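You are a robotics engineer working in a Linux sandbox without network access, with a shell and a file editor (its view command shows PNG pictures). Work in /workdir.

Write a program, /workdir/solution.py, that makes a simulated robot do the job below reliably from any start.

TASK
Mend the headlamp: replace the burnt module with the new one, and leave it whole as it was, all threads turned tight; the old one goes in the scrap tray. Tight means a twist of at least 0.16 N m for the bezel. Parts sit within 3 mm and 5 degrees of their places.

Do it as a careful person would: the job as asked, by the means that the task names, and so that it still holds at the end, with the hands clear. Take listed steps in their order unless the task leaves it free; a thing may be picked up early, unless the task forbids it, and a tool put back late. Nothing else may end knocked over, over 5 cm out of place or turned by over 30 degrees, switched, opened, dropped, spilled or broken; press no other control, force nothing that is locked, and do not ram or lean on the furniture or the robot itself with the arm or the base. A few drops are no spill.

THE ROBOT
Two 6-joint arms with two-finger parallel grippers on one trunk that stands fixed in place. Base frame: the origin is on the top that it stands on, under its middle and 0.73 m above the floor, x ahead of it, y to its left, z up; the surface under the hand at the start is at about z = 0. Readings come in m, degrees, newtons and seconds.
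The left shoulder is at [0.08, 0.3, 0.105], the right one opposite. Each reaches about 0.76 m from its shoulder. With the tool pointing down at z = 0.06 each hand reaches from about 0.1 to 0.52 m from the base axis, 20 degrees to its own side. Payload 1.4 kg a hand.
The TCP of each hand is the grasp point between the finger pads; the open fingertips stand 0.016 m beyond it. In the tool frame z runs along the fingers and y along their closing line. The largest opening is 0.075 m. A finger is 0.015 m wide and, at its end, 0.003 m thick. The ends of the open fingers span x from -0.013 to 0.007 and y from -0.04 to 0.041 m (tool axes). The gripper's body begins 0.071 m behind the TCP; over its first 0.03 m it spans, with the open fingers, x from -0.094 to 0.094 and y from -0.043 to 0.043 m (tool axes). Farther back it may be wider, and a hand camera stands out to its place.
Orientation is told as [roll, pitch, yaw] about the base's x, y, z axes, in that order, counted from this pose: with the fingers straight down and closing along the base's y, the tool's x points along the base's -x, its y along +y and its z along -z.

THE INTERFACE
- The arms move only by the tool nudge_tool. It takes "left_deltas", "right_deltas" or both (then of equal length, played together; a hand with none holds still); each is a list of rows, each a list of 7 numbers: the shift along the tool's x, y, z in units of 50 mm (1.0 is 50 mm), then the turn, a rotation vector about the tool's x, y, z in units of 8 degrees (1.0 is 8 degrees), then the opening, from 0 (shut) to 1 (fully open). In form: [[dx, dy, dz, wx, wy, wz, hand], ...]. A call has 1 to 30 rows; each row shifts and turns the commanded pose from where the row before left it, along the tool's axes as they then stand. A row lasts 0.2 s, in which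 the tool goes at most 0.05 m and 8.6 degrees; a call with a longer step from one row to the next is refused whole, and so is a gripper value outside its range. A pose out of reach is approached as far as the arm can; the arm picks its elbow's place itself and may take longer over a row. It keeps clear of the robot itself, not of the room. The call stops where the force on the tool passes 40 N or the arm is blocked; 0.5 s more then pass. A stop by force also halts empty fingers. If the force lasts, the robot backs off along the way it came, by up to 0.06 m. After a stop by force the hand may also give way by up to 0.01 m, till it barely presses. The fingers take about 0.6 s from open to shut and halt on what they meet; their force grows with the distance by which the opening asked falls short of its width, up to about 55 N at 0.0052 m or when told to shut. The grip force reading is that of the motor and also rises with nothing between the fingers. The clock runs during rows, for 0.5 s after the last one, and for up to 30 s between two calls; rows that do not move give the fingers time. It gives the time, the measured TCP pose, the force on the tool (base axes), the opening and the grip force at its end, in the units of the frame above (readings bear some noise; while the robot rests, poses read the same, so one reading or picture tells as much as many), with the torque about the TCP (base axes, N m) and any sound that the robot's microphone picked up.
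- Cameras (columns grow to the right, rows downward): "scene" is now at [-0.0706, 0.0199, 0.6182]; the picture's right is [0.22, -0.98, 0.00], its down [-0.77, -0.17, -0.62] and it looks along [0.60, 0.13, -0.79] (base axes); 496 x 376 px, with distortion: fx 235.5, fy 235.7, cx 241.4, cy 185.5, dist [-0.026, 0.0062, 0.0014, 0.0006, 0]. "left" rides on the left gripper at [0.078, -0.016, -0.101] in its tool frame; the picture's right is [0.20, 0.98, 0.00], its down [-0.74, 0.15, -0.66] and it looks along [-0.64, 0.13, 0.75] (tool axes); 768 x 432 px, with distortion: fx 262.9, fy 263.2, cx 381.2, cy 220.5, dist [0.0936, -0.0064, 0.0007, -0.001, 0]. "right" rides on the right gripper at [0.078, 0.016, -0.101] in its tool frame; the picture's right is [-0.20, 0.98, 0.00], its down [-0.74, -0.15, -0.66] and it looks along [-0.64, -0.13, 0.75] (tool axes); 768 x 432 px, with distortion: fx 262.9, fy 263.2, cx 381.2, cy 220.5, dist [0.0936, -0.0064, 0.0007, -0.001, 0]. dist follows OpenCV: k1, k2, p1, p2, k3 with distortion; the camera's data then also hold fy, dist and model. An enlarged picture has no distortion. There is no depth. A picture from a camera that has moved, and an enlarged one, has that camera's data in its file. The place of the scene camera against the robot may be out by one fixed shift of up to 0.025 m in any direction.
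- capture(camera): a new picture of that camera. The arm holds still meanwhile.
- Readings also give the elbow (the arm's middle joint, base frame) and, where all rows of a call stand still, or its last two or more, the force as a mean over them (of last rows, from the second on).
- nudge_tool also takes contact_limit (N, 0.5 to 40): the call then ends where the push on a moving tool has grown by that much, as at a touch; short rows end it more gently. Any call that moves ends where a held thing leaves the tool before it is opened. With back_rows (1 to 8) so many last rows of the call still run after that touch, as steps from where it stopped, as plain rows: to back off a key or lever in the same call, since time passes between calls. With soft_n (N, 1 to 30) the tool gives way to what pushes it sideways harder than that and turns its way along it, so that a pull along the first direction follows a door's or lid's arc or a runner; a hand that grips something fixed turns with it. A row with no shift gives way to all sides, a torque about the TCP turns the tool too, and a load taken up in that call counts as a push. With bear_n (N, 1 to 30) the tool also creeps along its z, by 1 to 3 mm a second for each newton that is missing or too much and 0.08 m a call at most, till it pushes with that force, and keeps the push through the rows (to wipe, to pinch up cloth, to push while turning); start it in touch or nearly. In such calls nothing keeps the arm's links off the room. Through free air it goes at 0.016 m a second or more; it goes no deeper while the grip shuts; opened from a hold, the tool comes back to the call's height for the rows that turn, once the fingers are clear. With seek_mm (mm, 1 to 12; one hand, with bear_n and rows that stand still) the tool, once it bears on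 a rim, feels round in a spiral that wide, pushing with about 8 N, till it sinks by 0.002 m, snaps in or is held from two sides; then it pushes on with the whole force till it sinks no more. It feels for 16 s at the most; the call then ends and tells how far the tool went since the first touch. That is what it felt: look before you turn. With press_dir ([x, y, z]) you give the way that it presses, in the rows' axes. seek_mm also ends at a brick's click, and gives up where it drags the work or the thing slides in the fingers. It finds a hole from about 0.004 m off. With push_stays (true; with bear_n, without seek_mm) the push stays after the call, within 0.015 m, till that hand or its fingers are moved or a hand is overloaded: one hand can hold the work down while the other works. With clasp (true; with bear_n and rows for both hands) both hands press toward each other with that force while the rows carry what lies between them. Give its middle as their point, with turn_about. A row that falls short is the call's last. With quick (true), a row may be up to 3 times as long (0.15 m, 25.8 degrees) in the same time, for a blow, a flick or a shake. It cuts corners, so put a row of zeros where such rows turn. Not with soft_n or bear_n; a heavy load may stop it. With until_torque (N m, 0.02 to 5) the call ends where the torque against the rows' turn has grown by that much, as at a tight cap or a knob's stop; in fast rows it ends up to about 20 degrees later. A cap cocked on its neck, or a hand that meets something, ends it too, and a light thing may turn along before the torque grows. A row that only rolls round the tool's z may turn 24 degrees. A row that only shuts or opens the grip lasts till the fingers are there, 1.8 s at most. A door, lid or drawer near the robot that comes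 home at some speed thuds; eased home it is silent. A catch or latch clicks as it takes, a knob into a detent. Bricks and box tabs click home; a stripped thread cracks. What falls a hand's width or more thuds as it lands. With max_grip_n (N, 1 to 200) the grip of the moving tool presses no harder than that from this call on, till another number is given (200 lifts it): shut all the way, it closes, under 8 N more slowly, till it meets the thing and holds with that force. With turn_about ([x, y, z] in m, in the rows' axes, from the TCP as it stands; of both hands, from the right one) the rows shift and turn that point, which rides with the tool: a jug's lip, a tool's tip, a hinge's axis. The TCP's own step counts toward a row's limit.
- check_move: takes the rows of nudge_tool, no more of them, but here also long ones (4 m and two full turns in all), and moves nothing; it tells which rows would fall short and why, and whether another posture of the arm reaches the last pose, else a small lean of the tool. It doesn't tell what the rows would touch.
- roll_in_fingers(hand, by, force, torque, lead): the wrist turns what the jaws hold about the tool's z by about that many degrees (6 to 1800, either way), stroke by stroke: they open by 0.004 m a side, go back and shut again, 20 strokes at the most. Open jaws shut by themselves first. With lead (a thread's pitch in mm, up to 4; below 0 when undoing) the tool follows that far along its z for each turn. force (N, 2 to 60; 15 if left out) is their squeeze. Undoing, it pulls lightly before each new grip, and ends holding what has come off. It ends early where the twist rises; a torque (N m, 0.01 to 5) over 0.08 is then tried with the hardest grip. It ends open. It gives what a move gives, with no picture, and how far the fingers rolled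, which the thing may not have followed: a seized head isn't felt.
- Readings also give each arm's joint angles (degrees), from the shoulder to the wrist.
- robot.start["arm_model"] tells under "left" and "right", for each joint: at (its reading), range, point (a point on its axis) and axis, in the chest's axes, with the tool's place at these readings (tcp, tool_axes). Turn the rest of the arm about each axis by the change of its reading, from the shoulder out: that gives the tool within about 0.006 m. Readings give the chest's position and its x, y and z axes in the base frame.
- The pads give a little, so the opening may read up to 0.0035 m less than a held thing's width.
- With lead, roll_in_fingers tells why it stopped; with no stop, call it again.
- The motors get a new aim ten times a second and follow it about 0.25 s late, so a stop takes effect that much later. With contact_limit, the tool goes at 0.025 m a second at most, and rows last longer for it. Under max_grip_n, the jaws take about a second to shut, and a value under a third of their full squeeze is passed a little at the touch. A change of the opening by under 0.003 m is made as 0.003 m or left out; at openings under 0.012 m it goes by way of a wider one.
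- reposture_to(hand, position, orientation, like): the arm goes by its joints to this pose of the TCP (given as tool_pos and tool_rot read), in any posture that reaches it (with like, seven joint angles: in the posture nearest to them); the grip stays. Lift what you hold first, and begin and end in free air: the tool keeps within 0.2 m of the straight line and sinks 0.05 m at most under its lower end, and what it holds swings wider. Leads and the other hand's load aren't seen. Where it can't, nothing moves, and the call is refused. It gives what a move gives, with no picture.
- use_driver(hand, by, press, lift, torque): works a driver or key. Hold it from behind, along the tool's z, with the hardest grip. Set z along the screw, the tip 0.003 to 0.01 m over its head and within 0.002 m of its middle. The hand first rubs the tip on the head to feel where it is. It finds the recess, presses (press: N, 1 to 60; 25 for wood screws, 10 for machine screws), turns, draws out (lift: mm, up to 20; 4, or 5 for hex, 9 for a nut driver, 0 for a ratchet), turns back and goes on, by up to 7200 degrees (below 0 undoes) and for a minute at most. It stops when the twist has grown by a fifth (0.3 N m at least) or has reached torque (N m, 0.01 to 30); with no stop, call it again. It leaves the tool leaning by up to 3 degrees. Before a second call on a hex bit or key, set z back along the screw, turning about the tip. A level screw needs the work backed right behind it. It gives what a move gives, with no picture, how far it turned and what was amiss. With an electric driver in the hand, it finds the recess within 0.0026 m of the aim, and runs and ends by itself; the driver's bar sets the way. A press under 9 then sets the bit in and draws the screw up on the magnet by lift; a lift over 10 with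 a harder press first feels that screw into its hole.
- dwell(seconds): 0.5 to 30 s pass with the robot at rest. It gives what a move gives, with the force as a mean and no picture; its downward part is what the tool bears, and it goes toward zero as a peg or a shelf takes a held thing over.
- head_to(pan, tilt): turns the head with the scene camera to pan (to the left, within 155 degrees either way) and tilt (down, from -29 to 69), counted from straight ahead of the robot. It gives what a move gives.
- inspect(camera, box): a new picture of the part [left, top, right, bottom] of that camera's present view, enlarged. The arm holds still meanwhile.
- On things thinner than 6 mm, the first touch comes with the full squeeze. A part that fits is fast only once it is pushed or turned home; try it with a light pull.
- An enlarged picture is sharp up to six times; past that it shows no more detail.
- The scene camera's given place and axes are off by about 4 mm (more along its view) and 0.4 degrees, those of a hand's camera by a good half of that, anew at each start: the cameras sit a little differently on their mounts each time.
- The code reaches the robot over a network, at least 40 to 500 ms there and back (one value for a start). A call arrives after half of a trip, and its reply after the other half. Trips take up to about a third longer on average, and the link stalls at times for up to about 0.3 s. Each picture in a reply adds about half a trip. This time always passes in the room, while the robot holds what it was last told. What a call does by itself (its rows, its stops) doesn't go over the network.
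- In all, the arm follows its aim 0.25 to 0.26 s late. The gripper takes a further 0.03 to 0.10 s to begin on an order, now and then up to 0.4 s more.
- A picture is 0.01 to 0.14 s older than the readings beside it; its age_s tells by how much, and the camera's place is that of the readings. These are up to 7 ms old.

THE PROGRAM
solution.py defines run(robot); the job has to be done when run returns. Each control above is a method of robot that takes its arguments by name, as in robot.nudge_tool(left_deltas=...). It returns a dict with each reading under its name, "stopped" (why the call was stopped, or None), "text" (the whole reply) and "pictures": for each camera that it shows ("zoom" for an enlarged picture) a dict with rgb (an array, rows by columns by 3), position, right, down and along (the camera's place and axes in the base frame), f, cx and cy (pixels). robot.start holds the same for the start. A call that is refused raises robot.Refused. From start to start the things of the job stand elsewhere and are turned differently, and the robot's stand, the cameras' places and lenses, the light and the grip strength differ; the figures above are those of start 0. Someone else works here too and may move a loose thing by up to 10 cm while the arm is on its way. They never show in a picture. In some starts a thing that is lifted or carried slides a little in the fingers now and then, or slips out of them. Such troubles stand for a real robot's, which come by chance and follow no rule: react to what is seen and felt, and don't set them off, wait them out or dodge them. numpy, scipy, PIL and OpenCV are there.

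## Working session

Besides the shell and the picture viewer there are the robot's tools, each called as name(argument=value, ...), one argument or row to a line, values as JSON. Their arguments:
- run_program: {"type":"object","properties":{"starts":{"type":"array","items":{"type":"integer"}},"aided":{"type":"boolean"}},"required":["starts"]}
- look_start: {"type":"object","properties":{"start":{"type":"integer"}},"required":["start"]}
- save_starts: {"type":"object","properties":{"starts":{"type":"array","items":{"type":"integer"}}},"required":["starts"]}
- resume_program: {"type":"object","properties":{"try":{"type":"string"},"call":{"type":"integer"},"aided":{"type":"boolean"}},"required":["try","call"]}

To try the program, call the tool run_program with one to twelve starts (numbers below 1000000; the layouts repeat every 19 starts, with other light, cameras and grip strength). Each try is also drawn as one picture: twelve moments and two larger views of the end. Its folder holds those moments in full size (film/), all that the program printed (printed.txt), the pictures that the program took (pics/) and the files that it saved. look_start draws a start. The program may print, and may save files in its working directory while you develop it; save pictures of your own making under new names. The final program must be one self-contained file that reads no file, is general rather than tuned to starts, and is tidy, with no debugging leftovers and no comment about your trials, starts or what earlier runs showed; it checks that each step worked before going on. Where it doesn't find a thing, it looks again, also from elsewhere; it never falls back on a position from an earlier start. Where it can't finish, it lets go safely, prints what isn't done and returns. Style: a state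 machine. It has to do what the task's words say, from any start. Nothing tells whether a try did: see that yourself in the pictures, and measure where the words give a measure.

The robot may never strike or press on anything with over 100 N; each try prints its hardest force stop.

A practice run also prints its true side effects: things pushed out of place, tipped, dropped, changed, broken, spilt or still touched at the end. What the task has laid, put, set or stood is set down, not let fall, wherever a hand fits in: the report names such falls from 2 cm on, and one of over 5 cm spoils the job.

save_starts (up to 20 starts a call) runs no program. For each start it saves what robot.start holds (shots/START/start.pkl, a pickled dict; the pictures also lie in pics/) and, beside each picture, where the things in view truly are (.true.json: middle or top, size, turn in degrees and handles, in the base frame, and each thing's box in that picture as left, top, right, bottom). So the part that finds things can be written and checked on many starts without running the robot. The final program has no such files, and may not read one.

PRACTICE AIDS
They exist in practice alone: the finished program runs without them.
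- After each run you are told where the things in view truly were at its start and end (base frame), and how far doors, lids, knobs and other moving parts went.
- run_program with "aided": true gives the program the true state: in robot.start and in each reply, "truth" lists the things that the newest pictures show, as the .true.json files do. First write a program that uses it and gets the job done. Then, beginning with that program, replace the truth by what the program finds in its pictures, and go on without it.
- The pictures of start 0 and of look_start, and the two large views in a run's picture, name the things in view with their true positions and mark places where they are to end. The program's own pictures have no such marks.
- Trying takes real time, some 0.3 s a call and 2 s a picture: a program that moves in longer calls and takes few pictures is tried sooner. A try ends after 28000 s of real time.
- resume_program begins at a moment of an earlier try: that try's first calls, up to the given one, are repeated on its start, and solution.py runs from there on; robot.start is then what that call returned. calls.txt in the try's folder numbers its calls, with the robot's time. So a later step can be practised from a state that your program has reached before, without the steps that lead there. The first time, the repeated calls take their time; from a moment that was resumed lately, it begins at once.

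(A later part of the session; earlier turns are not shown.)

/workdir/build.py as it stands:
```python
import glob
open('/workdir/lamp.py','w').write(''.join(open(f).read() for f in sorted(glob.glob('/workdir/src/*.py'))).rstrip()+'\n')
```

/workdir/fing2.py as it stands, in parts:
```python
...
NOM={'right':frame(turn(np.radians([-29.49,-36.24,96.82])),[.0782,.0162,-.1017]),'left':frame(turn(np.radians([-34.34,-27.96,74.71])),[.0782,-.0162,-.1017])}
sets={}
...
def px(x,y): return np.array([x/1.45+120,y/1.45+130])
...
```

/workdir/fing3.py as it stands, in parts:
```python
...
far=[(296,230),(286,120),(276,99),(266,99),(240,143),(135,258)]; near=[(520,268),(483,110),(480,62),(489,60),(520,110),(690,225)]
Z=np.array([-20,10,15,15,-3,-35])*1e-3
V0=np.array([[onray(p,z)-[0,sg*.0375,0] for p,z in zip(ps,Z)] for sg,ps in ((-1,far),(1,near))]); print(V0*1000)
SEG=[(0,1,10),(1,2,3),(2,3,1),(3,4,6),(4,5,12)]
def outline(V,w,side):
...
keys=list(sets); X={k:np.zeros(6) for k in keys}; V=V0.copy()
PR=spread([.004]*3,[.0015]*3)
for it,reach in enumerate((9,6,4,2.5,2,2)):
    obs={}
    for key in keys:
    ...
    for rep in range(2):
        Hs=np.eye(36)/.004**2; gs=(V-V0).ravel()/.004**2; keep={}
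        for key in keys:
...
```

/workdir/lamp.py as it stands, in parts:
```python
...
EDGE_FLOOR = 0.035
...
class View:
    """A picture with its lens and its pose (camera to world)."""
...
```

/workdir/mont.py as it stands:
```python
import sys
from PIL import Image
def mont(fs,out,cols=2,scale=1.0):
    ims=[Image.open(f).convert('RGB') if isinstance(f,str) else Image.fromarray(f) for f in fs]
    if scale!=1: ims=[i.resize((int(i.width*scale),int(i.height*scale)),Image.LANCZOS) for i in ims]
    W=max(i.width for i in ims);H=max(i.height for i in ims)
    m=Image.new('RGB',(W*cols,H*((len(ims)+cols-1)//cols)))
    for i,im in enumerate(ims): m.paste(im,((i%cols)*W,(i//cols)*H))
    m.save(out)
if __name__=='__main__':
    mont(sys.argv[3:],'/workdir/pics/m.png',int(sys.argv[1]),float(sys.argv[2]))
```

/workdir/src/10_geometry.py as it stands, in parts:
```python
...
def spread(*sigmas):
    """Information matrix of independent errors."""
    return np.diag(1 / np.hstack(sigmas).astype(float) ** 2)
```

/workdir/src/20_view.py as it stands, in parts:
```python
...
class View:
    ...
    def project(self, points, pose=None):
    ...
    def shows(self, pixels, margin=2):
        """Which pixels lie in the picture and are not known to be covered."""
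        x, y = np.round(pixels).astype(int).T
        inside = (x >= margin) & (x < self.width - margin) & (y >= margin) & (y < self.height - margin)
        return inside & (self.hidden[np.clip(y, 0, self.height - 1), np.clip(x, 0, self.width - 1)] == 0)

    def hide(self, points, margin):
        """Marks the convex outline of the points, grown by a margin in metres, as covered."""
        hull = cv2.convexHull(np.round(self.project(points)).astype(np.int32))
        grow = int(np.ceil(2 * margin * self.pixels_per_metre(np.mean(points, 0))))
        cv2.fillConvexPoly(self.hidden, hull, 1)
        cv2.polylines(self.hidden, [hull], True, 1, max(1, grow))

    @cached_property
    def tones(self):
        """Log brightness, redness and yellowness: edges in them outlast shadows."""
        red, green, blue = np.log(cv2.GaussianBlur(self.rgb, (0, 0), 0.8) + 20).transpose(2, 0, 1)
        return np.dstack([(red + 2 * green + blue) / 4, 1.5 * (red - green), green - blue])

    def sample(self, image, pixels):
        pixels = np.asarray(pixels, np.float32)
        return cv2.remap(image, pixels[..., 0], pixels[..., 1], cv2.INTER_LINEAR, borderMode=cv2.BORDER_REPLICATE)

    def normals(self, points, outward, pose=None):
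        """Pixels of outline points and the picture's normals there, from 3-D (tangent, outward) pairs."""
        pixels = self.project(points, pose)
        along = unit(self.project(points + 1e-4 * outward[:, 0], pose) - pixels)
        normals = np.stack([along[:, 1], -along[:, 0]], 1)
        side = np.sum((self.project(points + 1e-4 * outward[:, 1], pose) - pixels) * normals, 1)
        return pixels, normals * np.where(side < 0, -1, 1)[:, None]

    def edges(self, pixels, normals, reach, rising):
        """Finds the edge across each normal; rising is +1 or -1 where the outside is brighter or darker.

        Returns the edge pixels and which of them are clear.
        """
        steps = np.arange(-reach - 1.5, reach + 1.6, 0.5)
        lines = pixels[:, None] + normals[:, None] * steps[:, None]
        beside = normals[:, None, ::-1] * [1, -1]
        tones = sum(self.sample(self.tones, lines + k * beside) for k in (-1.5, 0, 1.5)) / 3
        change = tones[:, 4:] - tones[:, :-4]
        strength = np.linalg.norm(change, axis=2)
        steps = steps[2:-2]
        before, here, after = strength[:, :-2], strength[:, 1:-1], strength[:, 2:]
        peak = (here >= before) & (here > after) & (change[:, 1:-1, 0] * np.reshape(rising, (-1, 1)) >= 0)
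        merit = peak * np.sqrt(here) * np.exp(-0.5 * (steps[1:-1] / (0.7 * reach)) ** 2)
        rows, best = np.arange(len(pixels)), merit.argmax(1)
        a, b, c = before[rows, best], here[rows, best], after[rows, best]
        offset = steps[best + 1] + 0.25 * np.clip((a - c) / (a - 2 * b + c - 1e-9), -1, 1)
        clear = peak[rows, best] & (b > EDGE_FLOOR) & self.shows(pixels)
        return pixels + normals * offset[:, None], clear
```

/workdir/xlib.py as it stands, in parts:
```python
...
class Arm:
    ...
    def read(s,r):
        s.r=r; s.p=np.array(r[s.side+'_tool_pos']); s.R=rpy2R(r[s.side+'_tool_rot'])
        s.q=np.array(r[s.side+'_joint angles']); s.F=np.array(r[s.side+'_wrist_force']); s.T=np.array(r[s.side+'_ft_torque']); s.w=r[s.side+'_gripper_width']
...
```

View /workdir/pics/m.png

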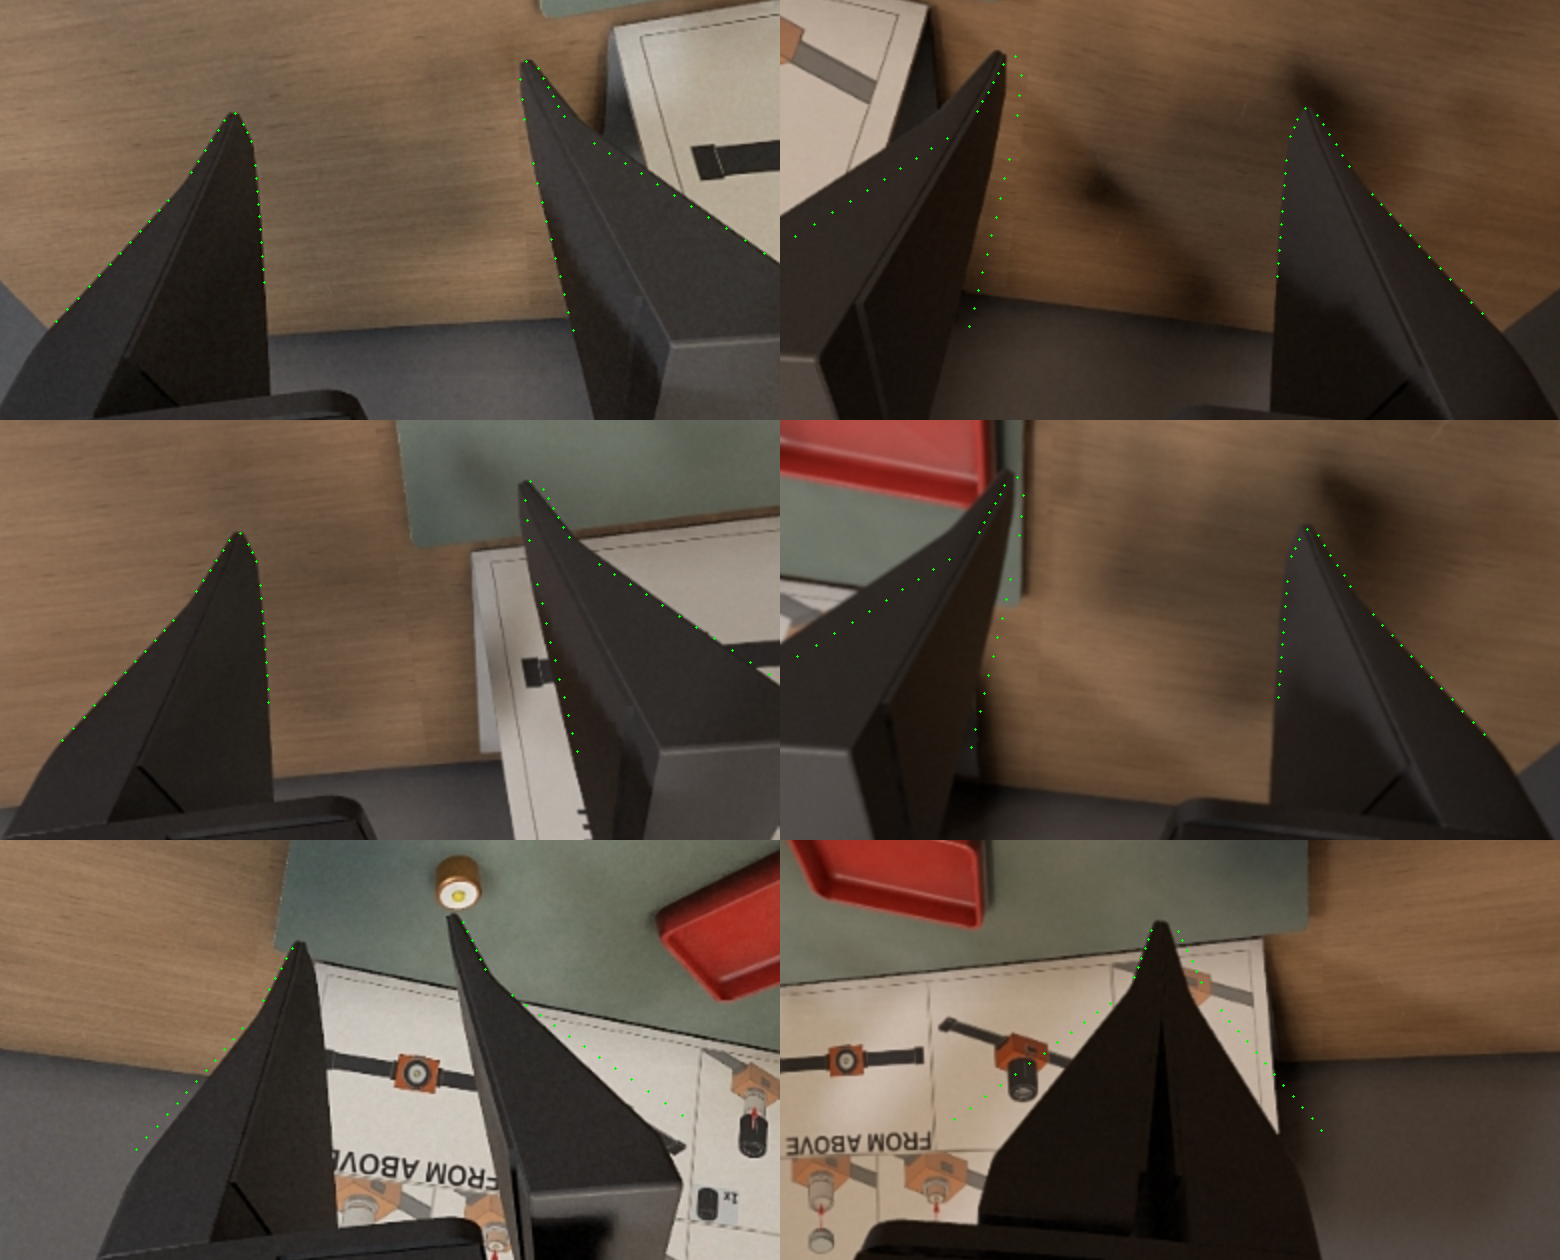

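```bash
cd /workdir && cat > fing4.py <<'EOF'
exec(open('fing2.py').read().split("V0=np.array")[0])
v=sets[(4,'right')][0][0]
def pl(x,y): return px(x-783,y)
T={'right':{'far tip':(-1,[(271,97),(319,527-438),(370,955-876)]),'far knee':(-1,[(240,143),(298,570-438),(355,1000-876)]),'far sh':(-1,[(135,258),(203,688-438),(275,1113-876)]),
 'near tip':(1,[(484,59),(430,507-438),(376,955-876)]),'near knee':(1,[(520,110),(458,552-438),(395,1000-876)]),'near corner':(1,[(713,258),(595,703-438),(487,1148-876)]),'near crease':(1,[(583,264),(484,710-438),(385,1158-876)])},
 'left':{'far tip':(1,[(1269-783,93),(1218-783,523-438),(1163-783,950-876)]),'near tip':(-1,[(1043-783,52),(1101-783,501-438),(1157-783,950-876)]),'near crease':(-1,[(918-783,273),(1031-783,718-438),None])}}
for side in T:
  for n,(sg,ps) in T[side].items():
    f=lambda x:np.concatenate([v.project(x+[0,sg*w/2,0],NOM[side])-px(*p) for w,p in zip((.075,.0381,0),ps) if p])
    s=least_squares(f,np.zeros(3)); print(side,n,s.x*1000,s.fun)
# tips over all starts
for side in NOM:
    o=[]
    for k in sets:
        if k[1]!=side: continue
        g=sets[k][0][0].tones[...,0]; r=[]
        for x0,y0 in (((306,197),(454,171)) if side=='right' else ((455,194),(299,166))):
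            if k[0]==4 or 'tm' not in dir(): pass
            t=sets[(4,side)][0][0].tones[...,0][y0-4:y0+30,x0-12:x0+13]; t=(t<np.percentile(t,45)).astype(np.float32)
            m=cv2.matchTemplate(g[y0-18:y0+44,x0-26:x0+27].copy(),-t,cv2.TM_CCOEFF_NORMED); y,x=np.unravel_index(m.argmax(),m.shape); r+=[x-14+x0,y-14+y0]
        o.append(r)
    o=np.array(o); print(side,o.mean(0),o.std(0)); print(o.T)
EOF
python3 fing4.py
```

```text
right far tip [ 4.38 -2.29 13.79] [-0.08 -0.18  0.04 -0.32  0.04  0.49]
right far knee [  5.77  -6.07 -11.51] [ 0.46 -0.64 -0.96  0.81  0.49 -0.18]
right far sh [  0.61 -26.72 -45.61] [-0.17  0.28  0.26 -1.15 -0.09  0.87]
right near tip [ 5.05  0.07 12.76] [ 0.14  0.18 -0.21  0.08  0.07 -0.27]
right near knee [  1.22   5.76 -10.05] [ 0.   -2.59 -0.63  1.48  0.64  1.22]
right near corner [  5.34  22.58 -62.97] [ 0.12 -0.54 -0.35 -0.16  0.26  0.77]
right near crease [  5.03   2.57 -62.55] [ 0.68  0.1  -1.47  0.2   0.76 -0.31]
left far tip [10.08 -1.64  7.14] [ 0.13  0.06 -0.17 -0.52  0.05  0.45]
left near tip [ 9.17 -3.47  8.79] [ 0.    0.36 -0.16  0.1   0.16 -0.48]
left near crease [  7.82  -6.81 -65.95] [ 0.02 -0.25 -0.02  0.27]
right [305.69 188.54 455.05 165.85] [2.77 2.61 4.15 4.27]
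[[304 307 306 305 303 309 305 308 307 310 305 305 310 305 307 306 306 309 305 301 310 307 304 299 308 307 302 311 302 304 303 306 305 305 308 307 299 306 306]
 [192 191 185 192 190 184 193 194 190 188 187 185 187 186 191 183 190 187 190 190 192 189 188 189 187 189 187 188 183 186 188 189 189 192 189 188 187 191 187]
 [454 452 450 456 455 449 458 457 455 463 452 457 457 446 458 462 452 458 458 448 456 460 454 454 450 454 455 462 459 451 458 455 455 453 454 456 445 459 460]
 [171 171 165 170 168 157 172 173 169 169 166 163 164 157 170 157 163 165 168 170 170 165 166 167 158 167 164 165 159 163 165 165 167 170 169 167 160 170 163]]
left [461.28 200.31 305.56 167.49] [6.36 9.02 3.93 3.62]
[[462 467 452 463 469 456 460 469 456 462 461 442 463 469 458 458 466 459 461 468 464 469 460 462 462 442 469 469 460 456 457 461 464 458 468 469 457 462 460]
 [208 201 190 207 205 189 208 206 193 208 200 182 198 181 208 208 196 207 208 208 207 206 191 208 200 180 200 180 208 192 208 208 199 191 207 205 195 208 208]
 [306 306 299 308 308 307 309 304 307 302 310 296 302 302 301 302 308 302 308 308 301 310 308 311 312 304 312 302 306 313 304 302 303 300 304 305 310 309 306]
 [166 167 165 168 169 162 165 166 168 170 163 164 165 172 167 166 160 168 167 172 180 170 166 168 172 164 165 171 167 165 172 168 166 165 163 169 172 167 172]]
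```

```bash
cd /workdir && cat >> src/20_view.py <<'EOF'
EOF
python3 - <<'EOF'
s=open('src/20_view.py').read()
s=s.replace('''    def edges(self''','''    @cached_property
    def slopes(self):
        blurred = cv2.GaussianBlur(self.tones, (0, 0), 1.0)
        return [cv2.Sobel(blurred, cv2.CV_32F, dx, 1 - dx, scale=0.5) for dx in (1, 0)]

    def support(self, pixels, normals, rising):
        """How well candidate outlines (candidates x points x 2) lie on edges, from 0 to 1."""
        dx, dy = (self.sample(slope, pixels) for slope in self.slopes)
        across = dx * normals[..., :1] + dy * normals[..., 1:]
        along = dx * normals[..., 1:] - dy * normals[..., :1]
        strength = np.linalg.norm(across, axis=-1) - np.linalg.norm(along, axis=-1)
        strength = np.maximum(strength, 0) * (across[..., 0] * rising >= 0)
        shown = self.shows(pixels.reshape(-1, 2)).reshape(strength.shape)
        return (shown * strength / (strength + 2 * EDGE_FLOOR)).sum(-1) / np.maximum(shown.sum(-1), 0.5 * shown.shape[-1])

    def edges(self''')
open('src/20_view.py','w').write(s)
s=open('fing3.py').read()
s=s.replace("Z=np.array([-20,10,15,15,-3,-35])*1e-3","Z=np.array([[-22,8,13,13,-11,-45],[-35,4,13,13,-10,-58]])*1e-3").replace("zip(ps,Z)]","zip(ps,Z[(sg+1)//2])]")
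s=s.replace("PR=spread([.004]*3,[.0015]*3)\nfor it,reach in enumerate((9,6,4,2.5,2,2)):\n","""PR=spread([.004]*3,[.002]*3)
G=np.stack(np.meshgrid(*[np.arange(-8,8.1,1)*1e-3]*3),-1).reshape(-1,3)
for it,reach in enumerate((3,3,2.5,2.5,2,2)):
    if it in (0,2):
      for key in keys:
        vw,w=sets[key][0]; P,O,I=outline(V,w,key[1]); u,n=vw.normals(P,O,NOM[key[1]])
        sc=vw.support(vw.project(P-G[:,None],NOM[key[1]]),n,1); X[key]=np.r_[0,0,0,G[sc.argmax()]@NOM[key[1]][:3,:3]]
""").replace("np.eye(36)/.004**2; gs=(V-V0).ravel()/.004**2","np.eye(36)/.006**2; gs=(V-V0).ravel()/.006**2")
open('fing3.py','w').write(s)
EOF
python3 build.py; time python3 fing3.py
```

```text
[[[-28.97   1.7  -22.  ]
  [ -2.95   1.85   8.  ]
  [  3.56  -0.48  13.  ]
  [  4.28  -4.04  13.  ]
  [  5.03  -6.79 -11.  ]
  [ -0.09 -27.43 -45.  ]]

 [[-45.79   0.07 -35.  ]
  [ -9.65  -2.41   4.  ]
  [  4.13  -1.29  13.  ]
  [  4.27   1.69  13.  ]
  [ -0.28   5.83 -10.  ]
  [  7.72  21.39 -58.  ]]]
0 4974 [0.18 0.41 0.86]
1 5038 [0.14 0.33 0.78]
2 5029 [0.15 0.34 0.75]
3 5036 [0.13 0.31 0.69]
4 5027 [0.11 0.29 0.68]
5 5030 [0.11 0.29 0.68]
[[[-28.59   1.65 -22.35]
  [ -0.98   3.23   7.  ]
  [  5.53   1.23  11.63]
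  [  8.13  -0.83  12.81]
  [  7.78  -5.96 -14.21]
  [  5.63 -22.85 -47.76]]

 [[-42.54   0.95 -37.97]
  [ -5.23  -1.75   0.31]
  [  6.96  -1.06  10.66]
  [  7.78   1.64  12.92]
  [  8.34   6.42 -15.46]
  [  8.45  23.71 -57.22]]]
right mean [ 0.01  0.02  0.05  0.21  0.24 -0.19] sd [0.05 0.04 0.1  1.18 1.29 2.38]
left mean [-0.01  0.03  0.05  0.23 -0.19  0.31] sd [0.03 0.03 0.08 1.12 0.93 2.64]
(0, 'right') [0.13 0.1  0.24] [ 0.71 -1.34 -0.95] 0.11454487427210783
(0, 'left') [ 0.01  0.01 -0.  ] [ 0.06  0.64 -0.22] 0.10464721412758039
(1, 'right') [0.04 0.01 0.04] [ 0.62 -0.77 -4.42] 0.05001251947266776
(1, 'left') [ 0.05 -0.01  0.01] [-0.49 -0.26  2.03] 0.11616345847734855
(10, 'right') [-0.01  0.07  0.08] [ 1.49  2.29 -5.09] 0.16885915625610717
(10, 'left') [-0.01  0.09  0.08] [2.14 0.71 3.08] 0.09785199527707965
(100, 'right') [0.07 0.06 0.17] [ 0.17 -1.35  0.72] 0.06438268812240105
(100, 'left') [-0.01  0.02  0.08] [-0.81 -0.33 -0.67] 0.14429761780277572
(101, 'right') [0.01 0.06 0.1 ] [ 1.11 -0.65  1.28] 0.08371641589314968
(101, 'left') [ 0.01 -0.01  0.04] [-0.94 -1.25  0.73] 0.08759262910618015
(102, 'right') [-0.07 -0.04 -0.04] [-0.83  2.27 -1.96] 0.12886828905683317
(102, 'left') [-0.02  0.   -0.08] [ 0.95  1.01 -1.11] 0.16408898863956792
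real	0m21.633s
user	0m19.823s
sys	0m2.341s
```

View /workdir/pics/m.png

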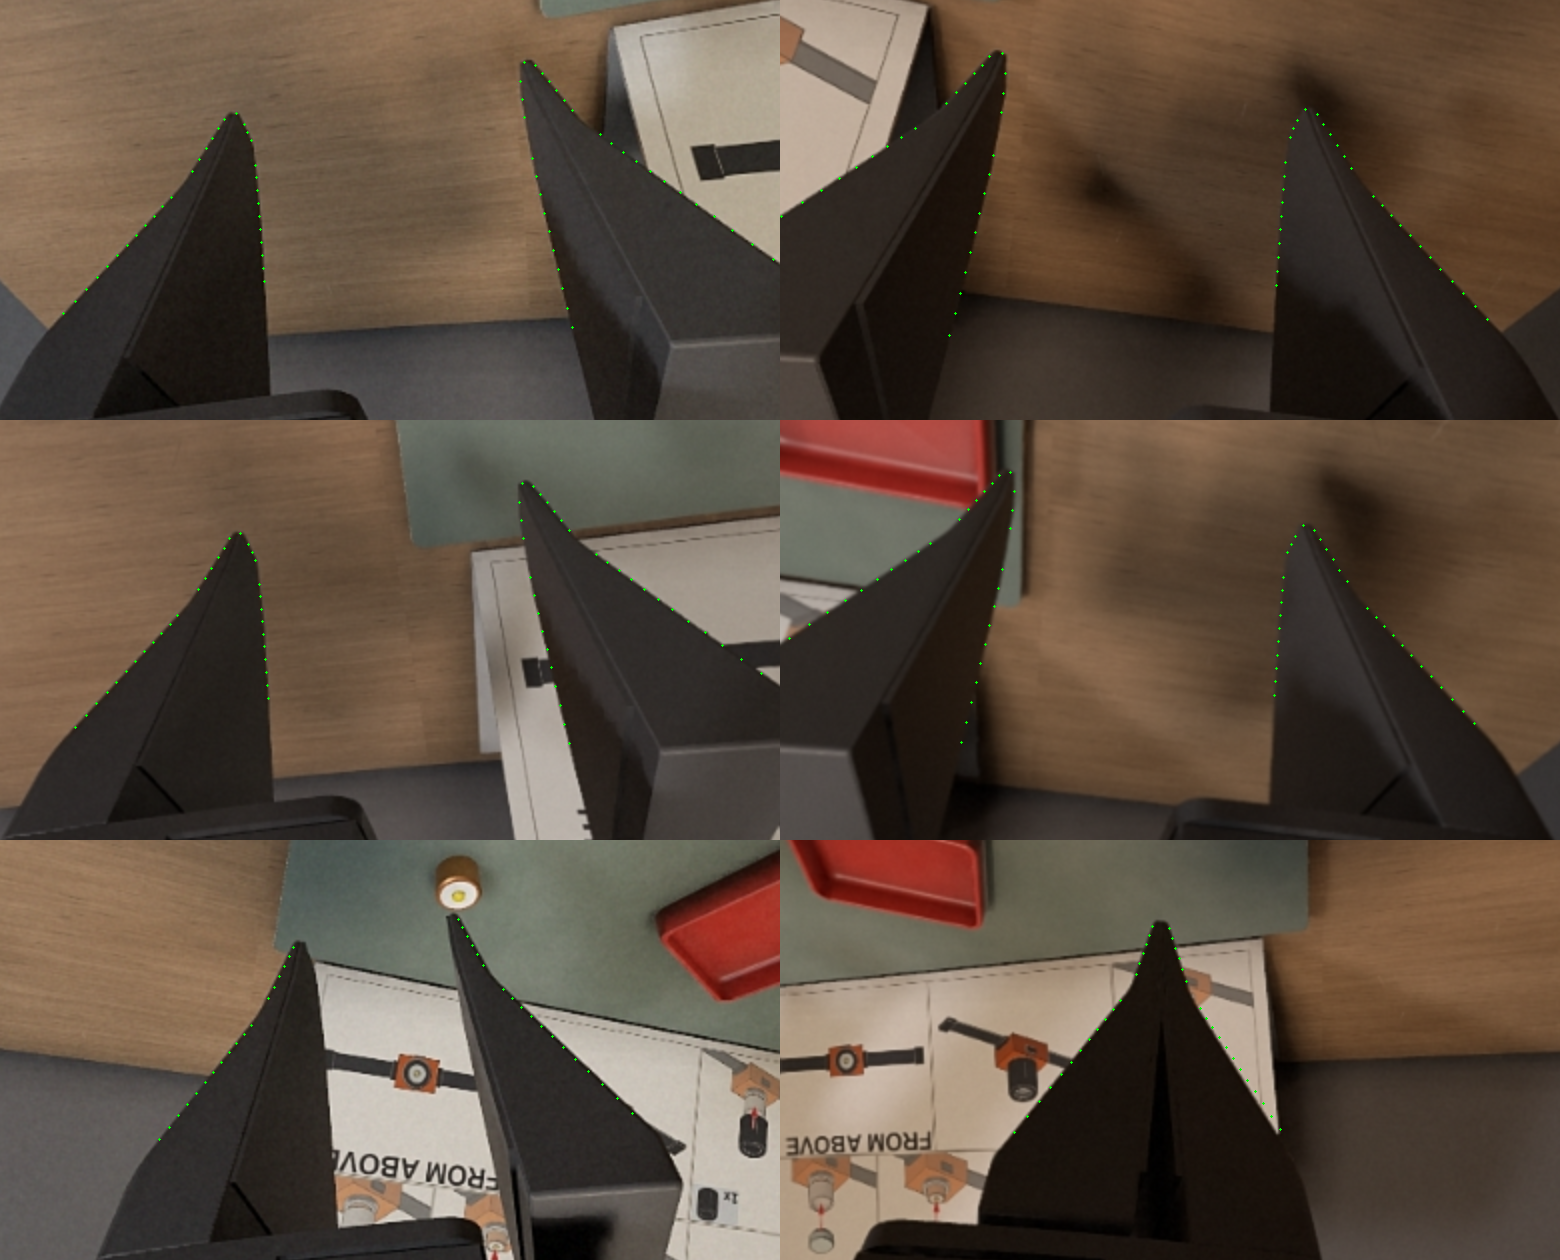

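```bash
cd /workdir
cat > green.py <<'EOF'
from lamp import *
import pickle,glob,json
from mont import mont
ims=[]
def g(v):
    t=cv2.GaussianBlur(v.tones,(0,0),1.5); G=t[...,2]-t[...,1]
    return np.hstack([v.rgb.astype(np.uint8),cv2.applyColorMap(np.clip((G+.3)/.6*255,0,255).astype(np.uint8),cv2.COLORMAP_TURBO)[...,::-1]])
for s in (1,2,5,9,13,104,110,117):
    S=pickle.load(open(f'shots/{s}/start.pkl','rb'))
    a=g(View(S['pictures']['scene'])); b=g(View(S['pictures']['right']))
    ims.append(np.hstack([cv2.resize(a,None,fx=.6,fy=225/376),cv2.resize(b,(800,225))]))
mont(ims,'pics/m.png',1)
EOF
python3 green.py
```

```text
(no output)
```

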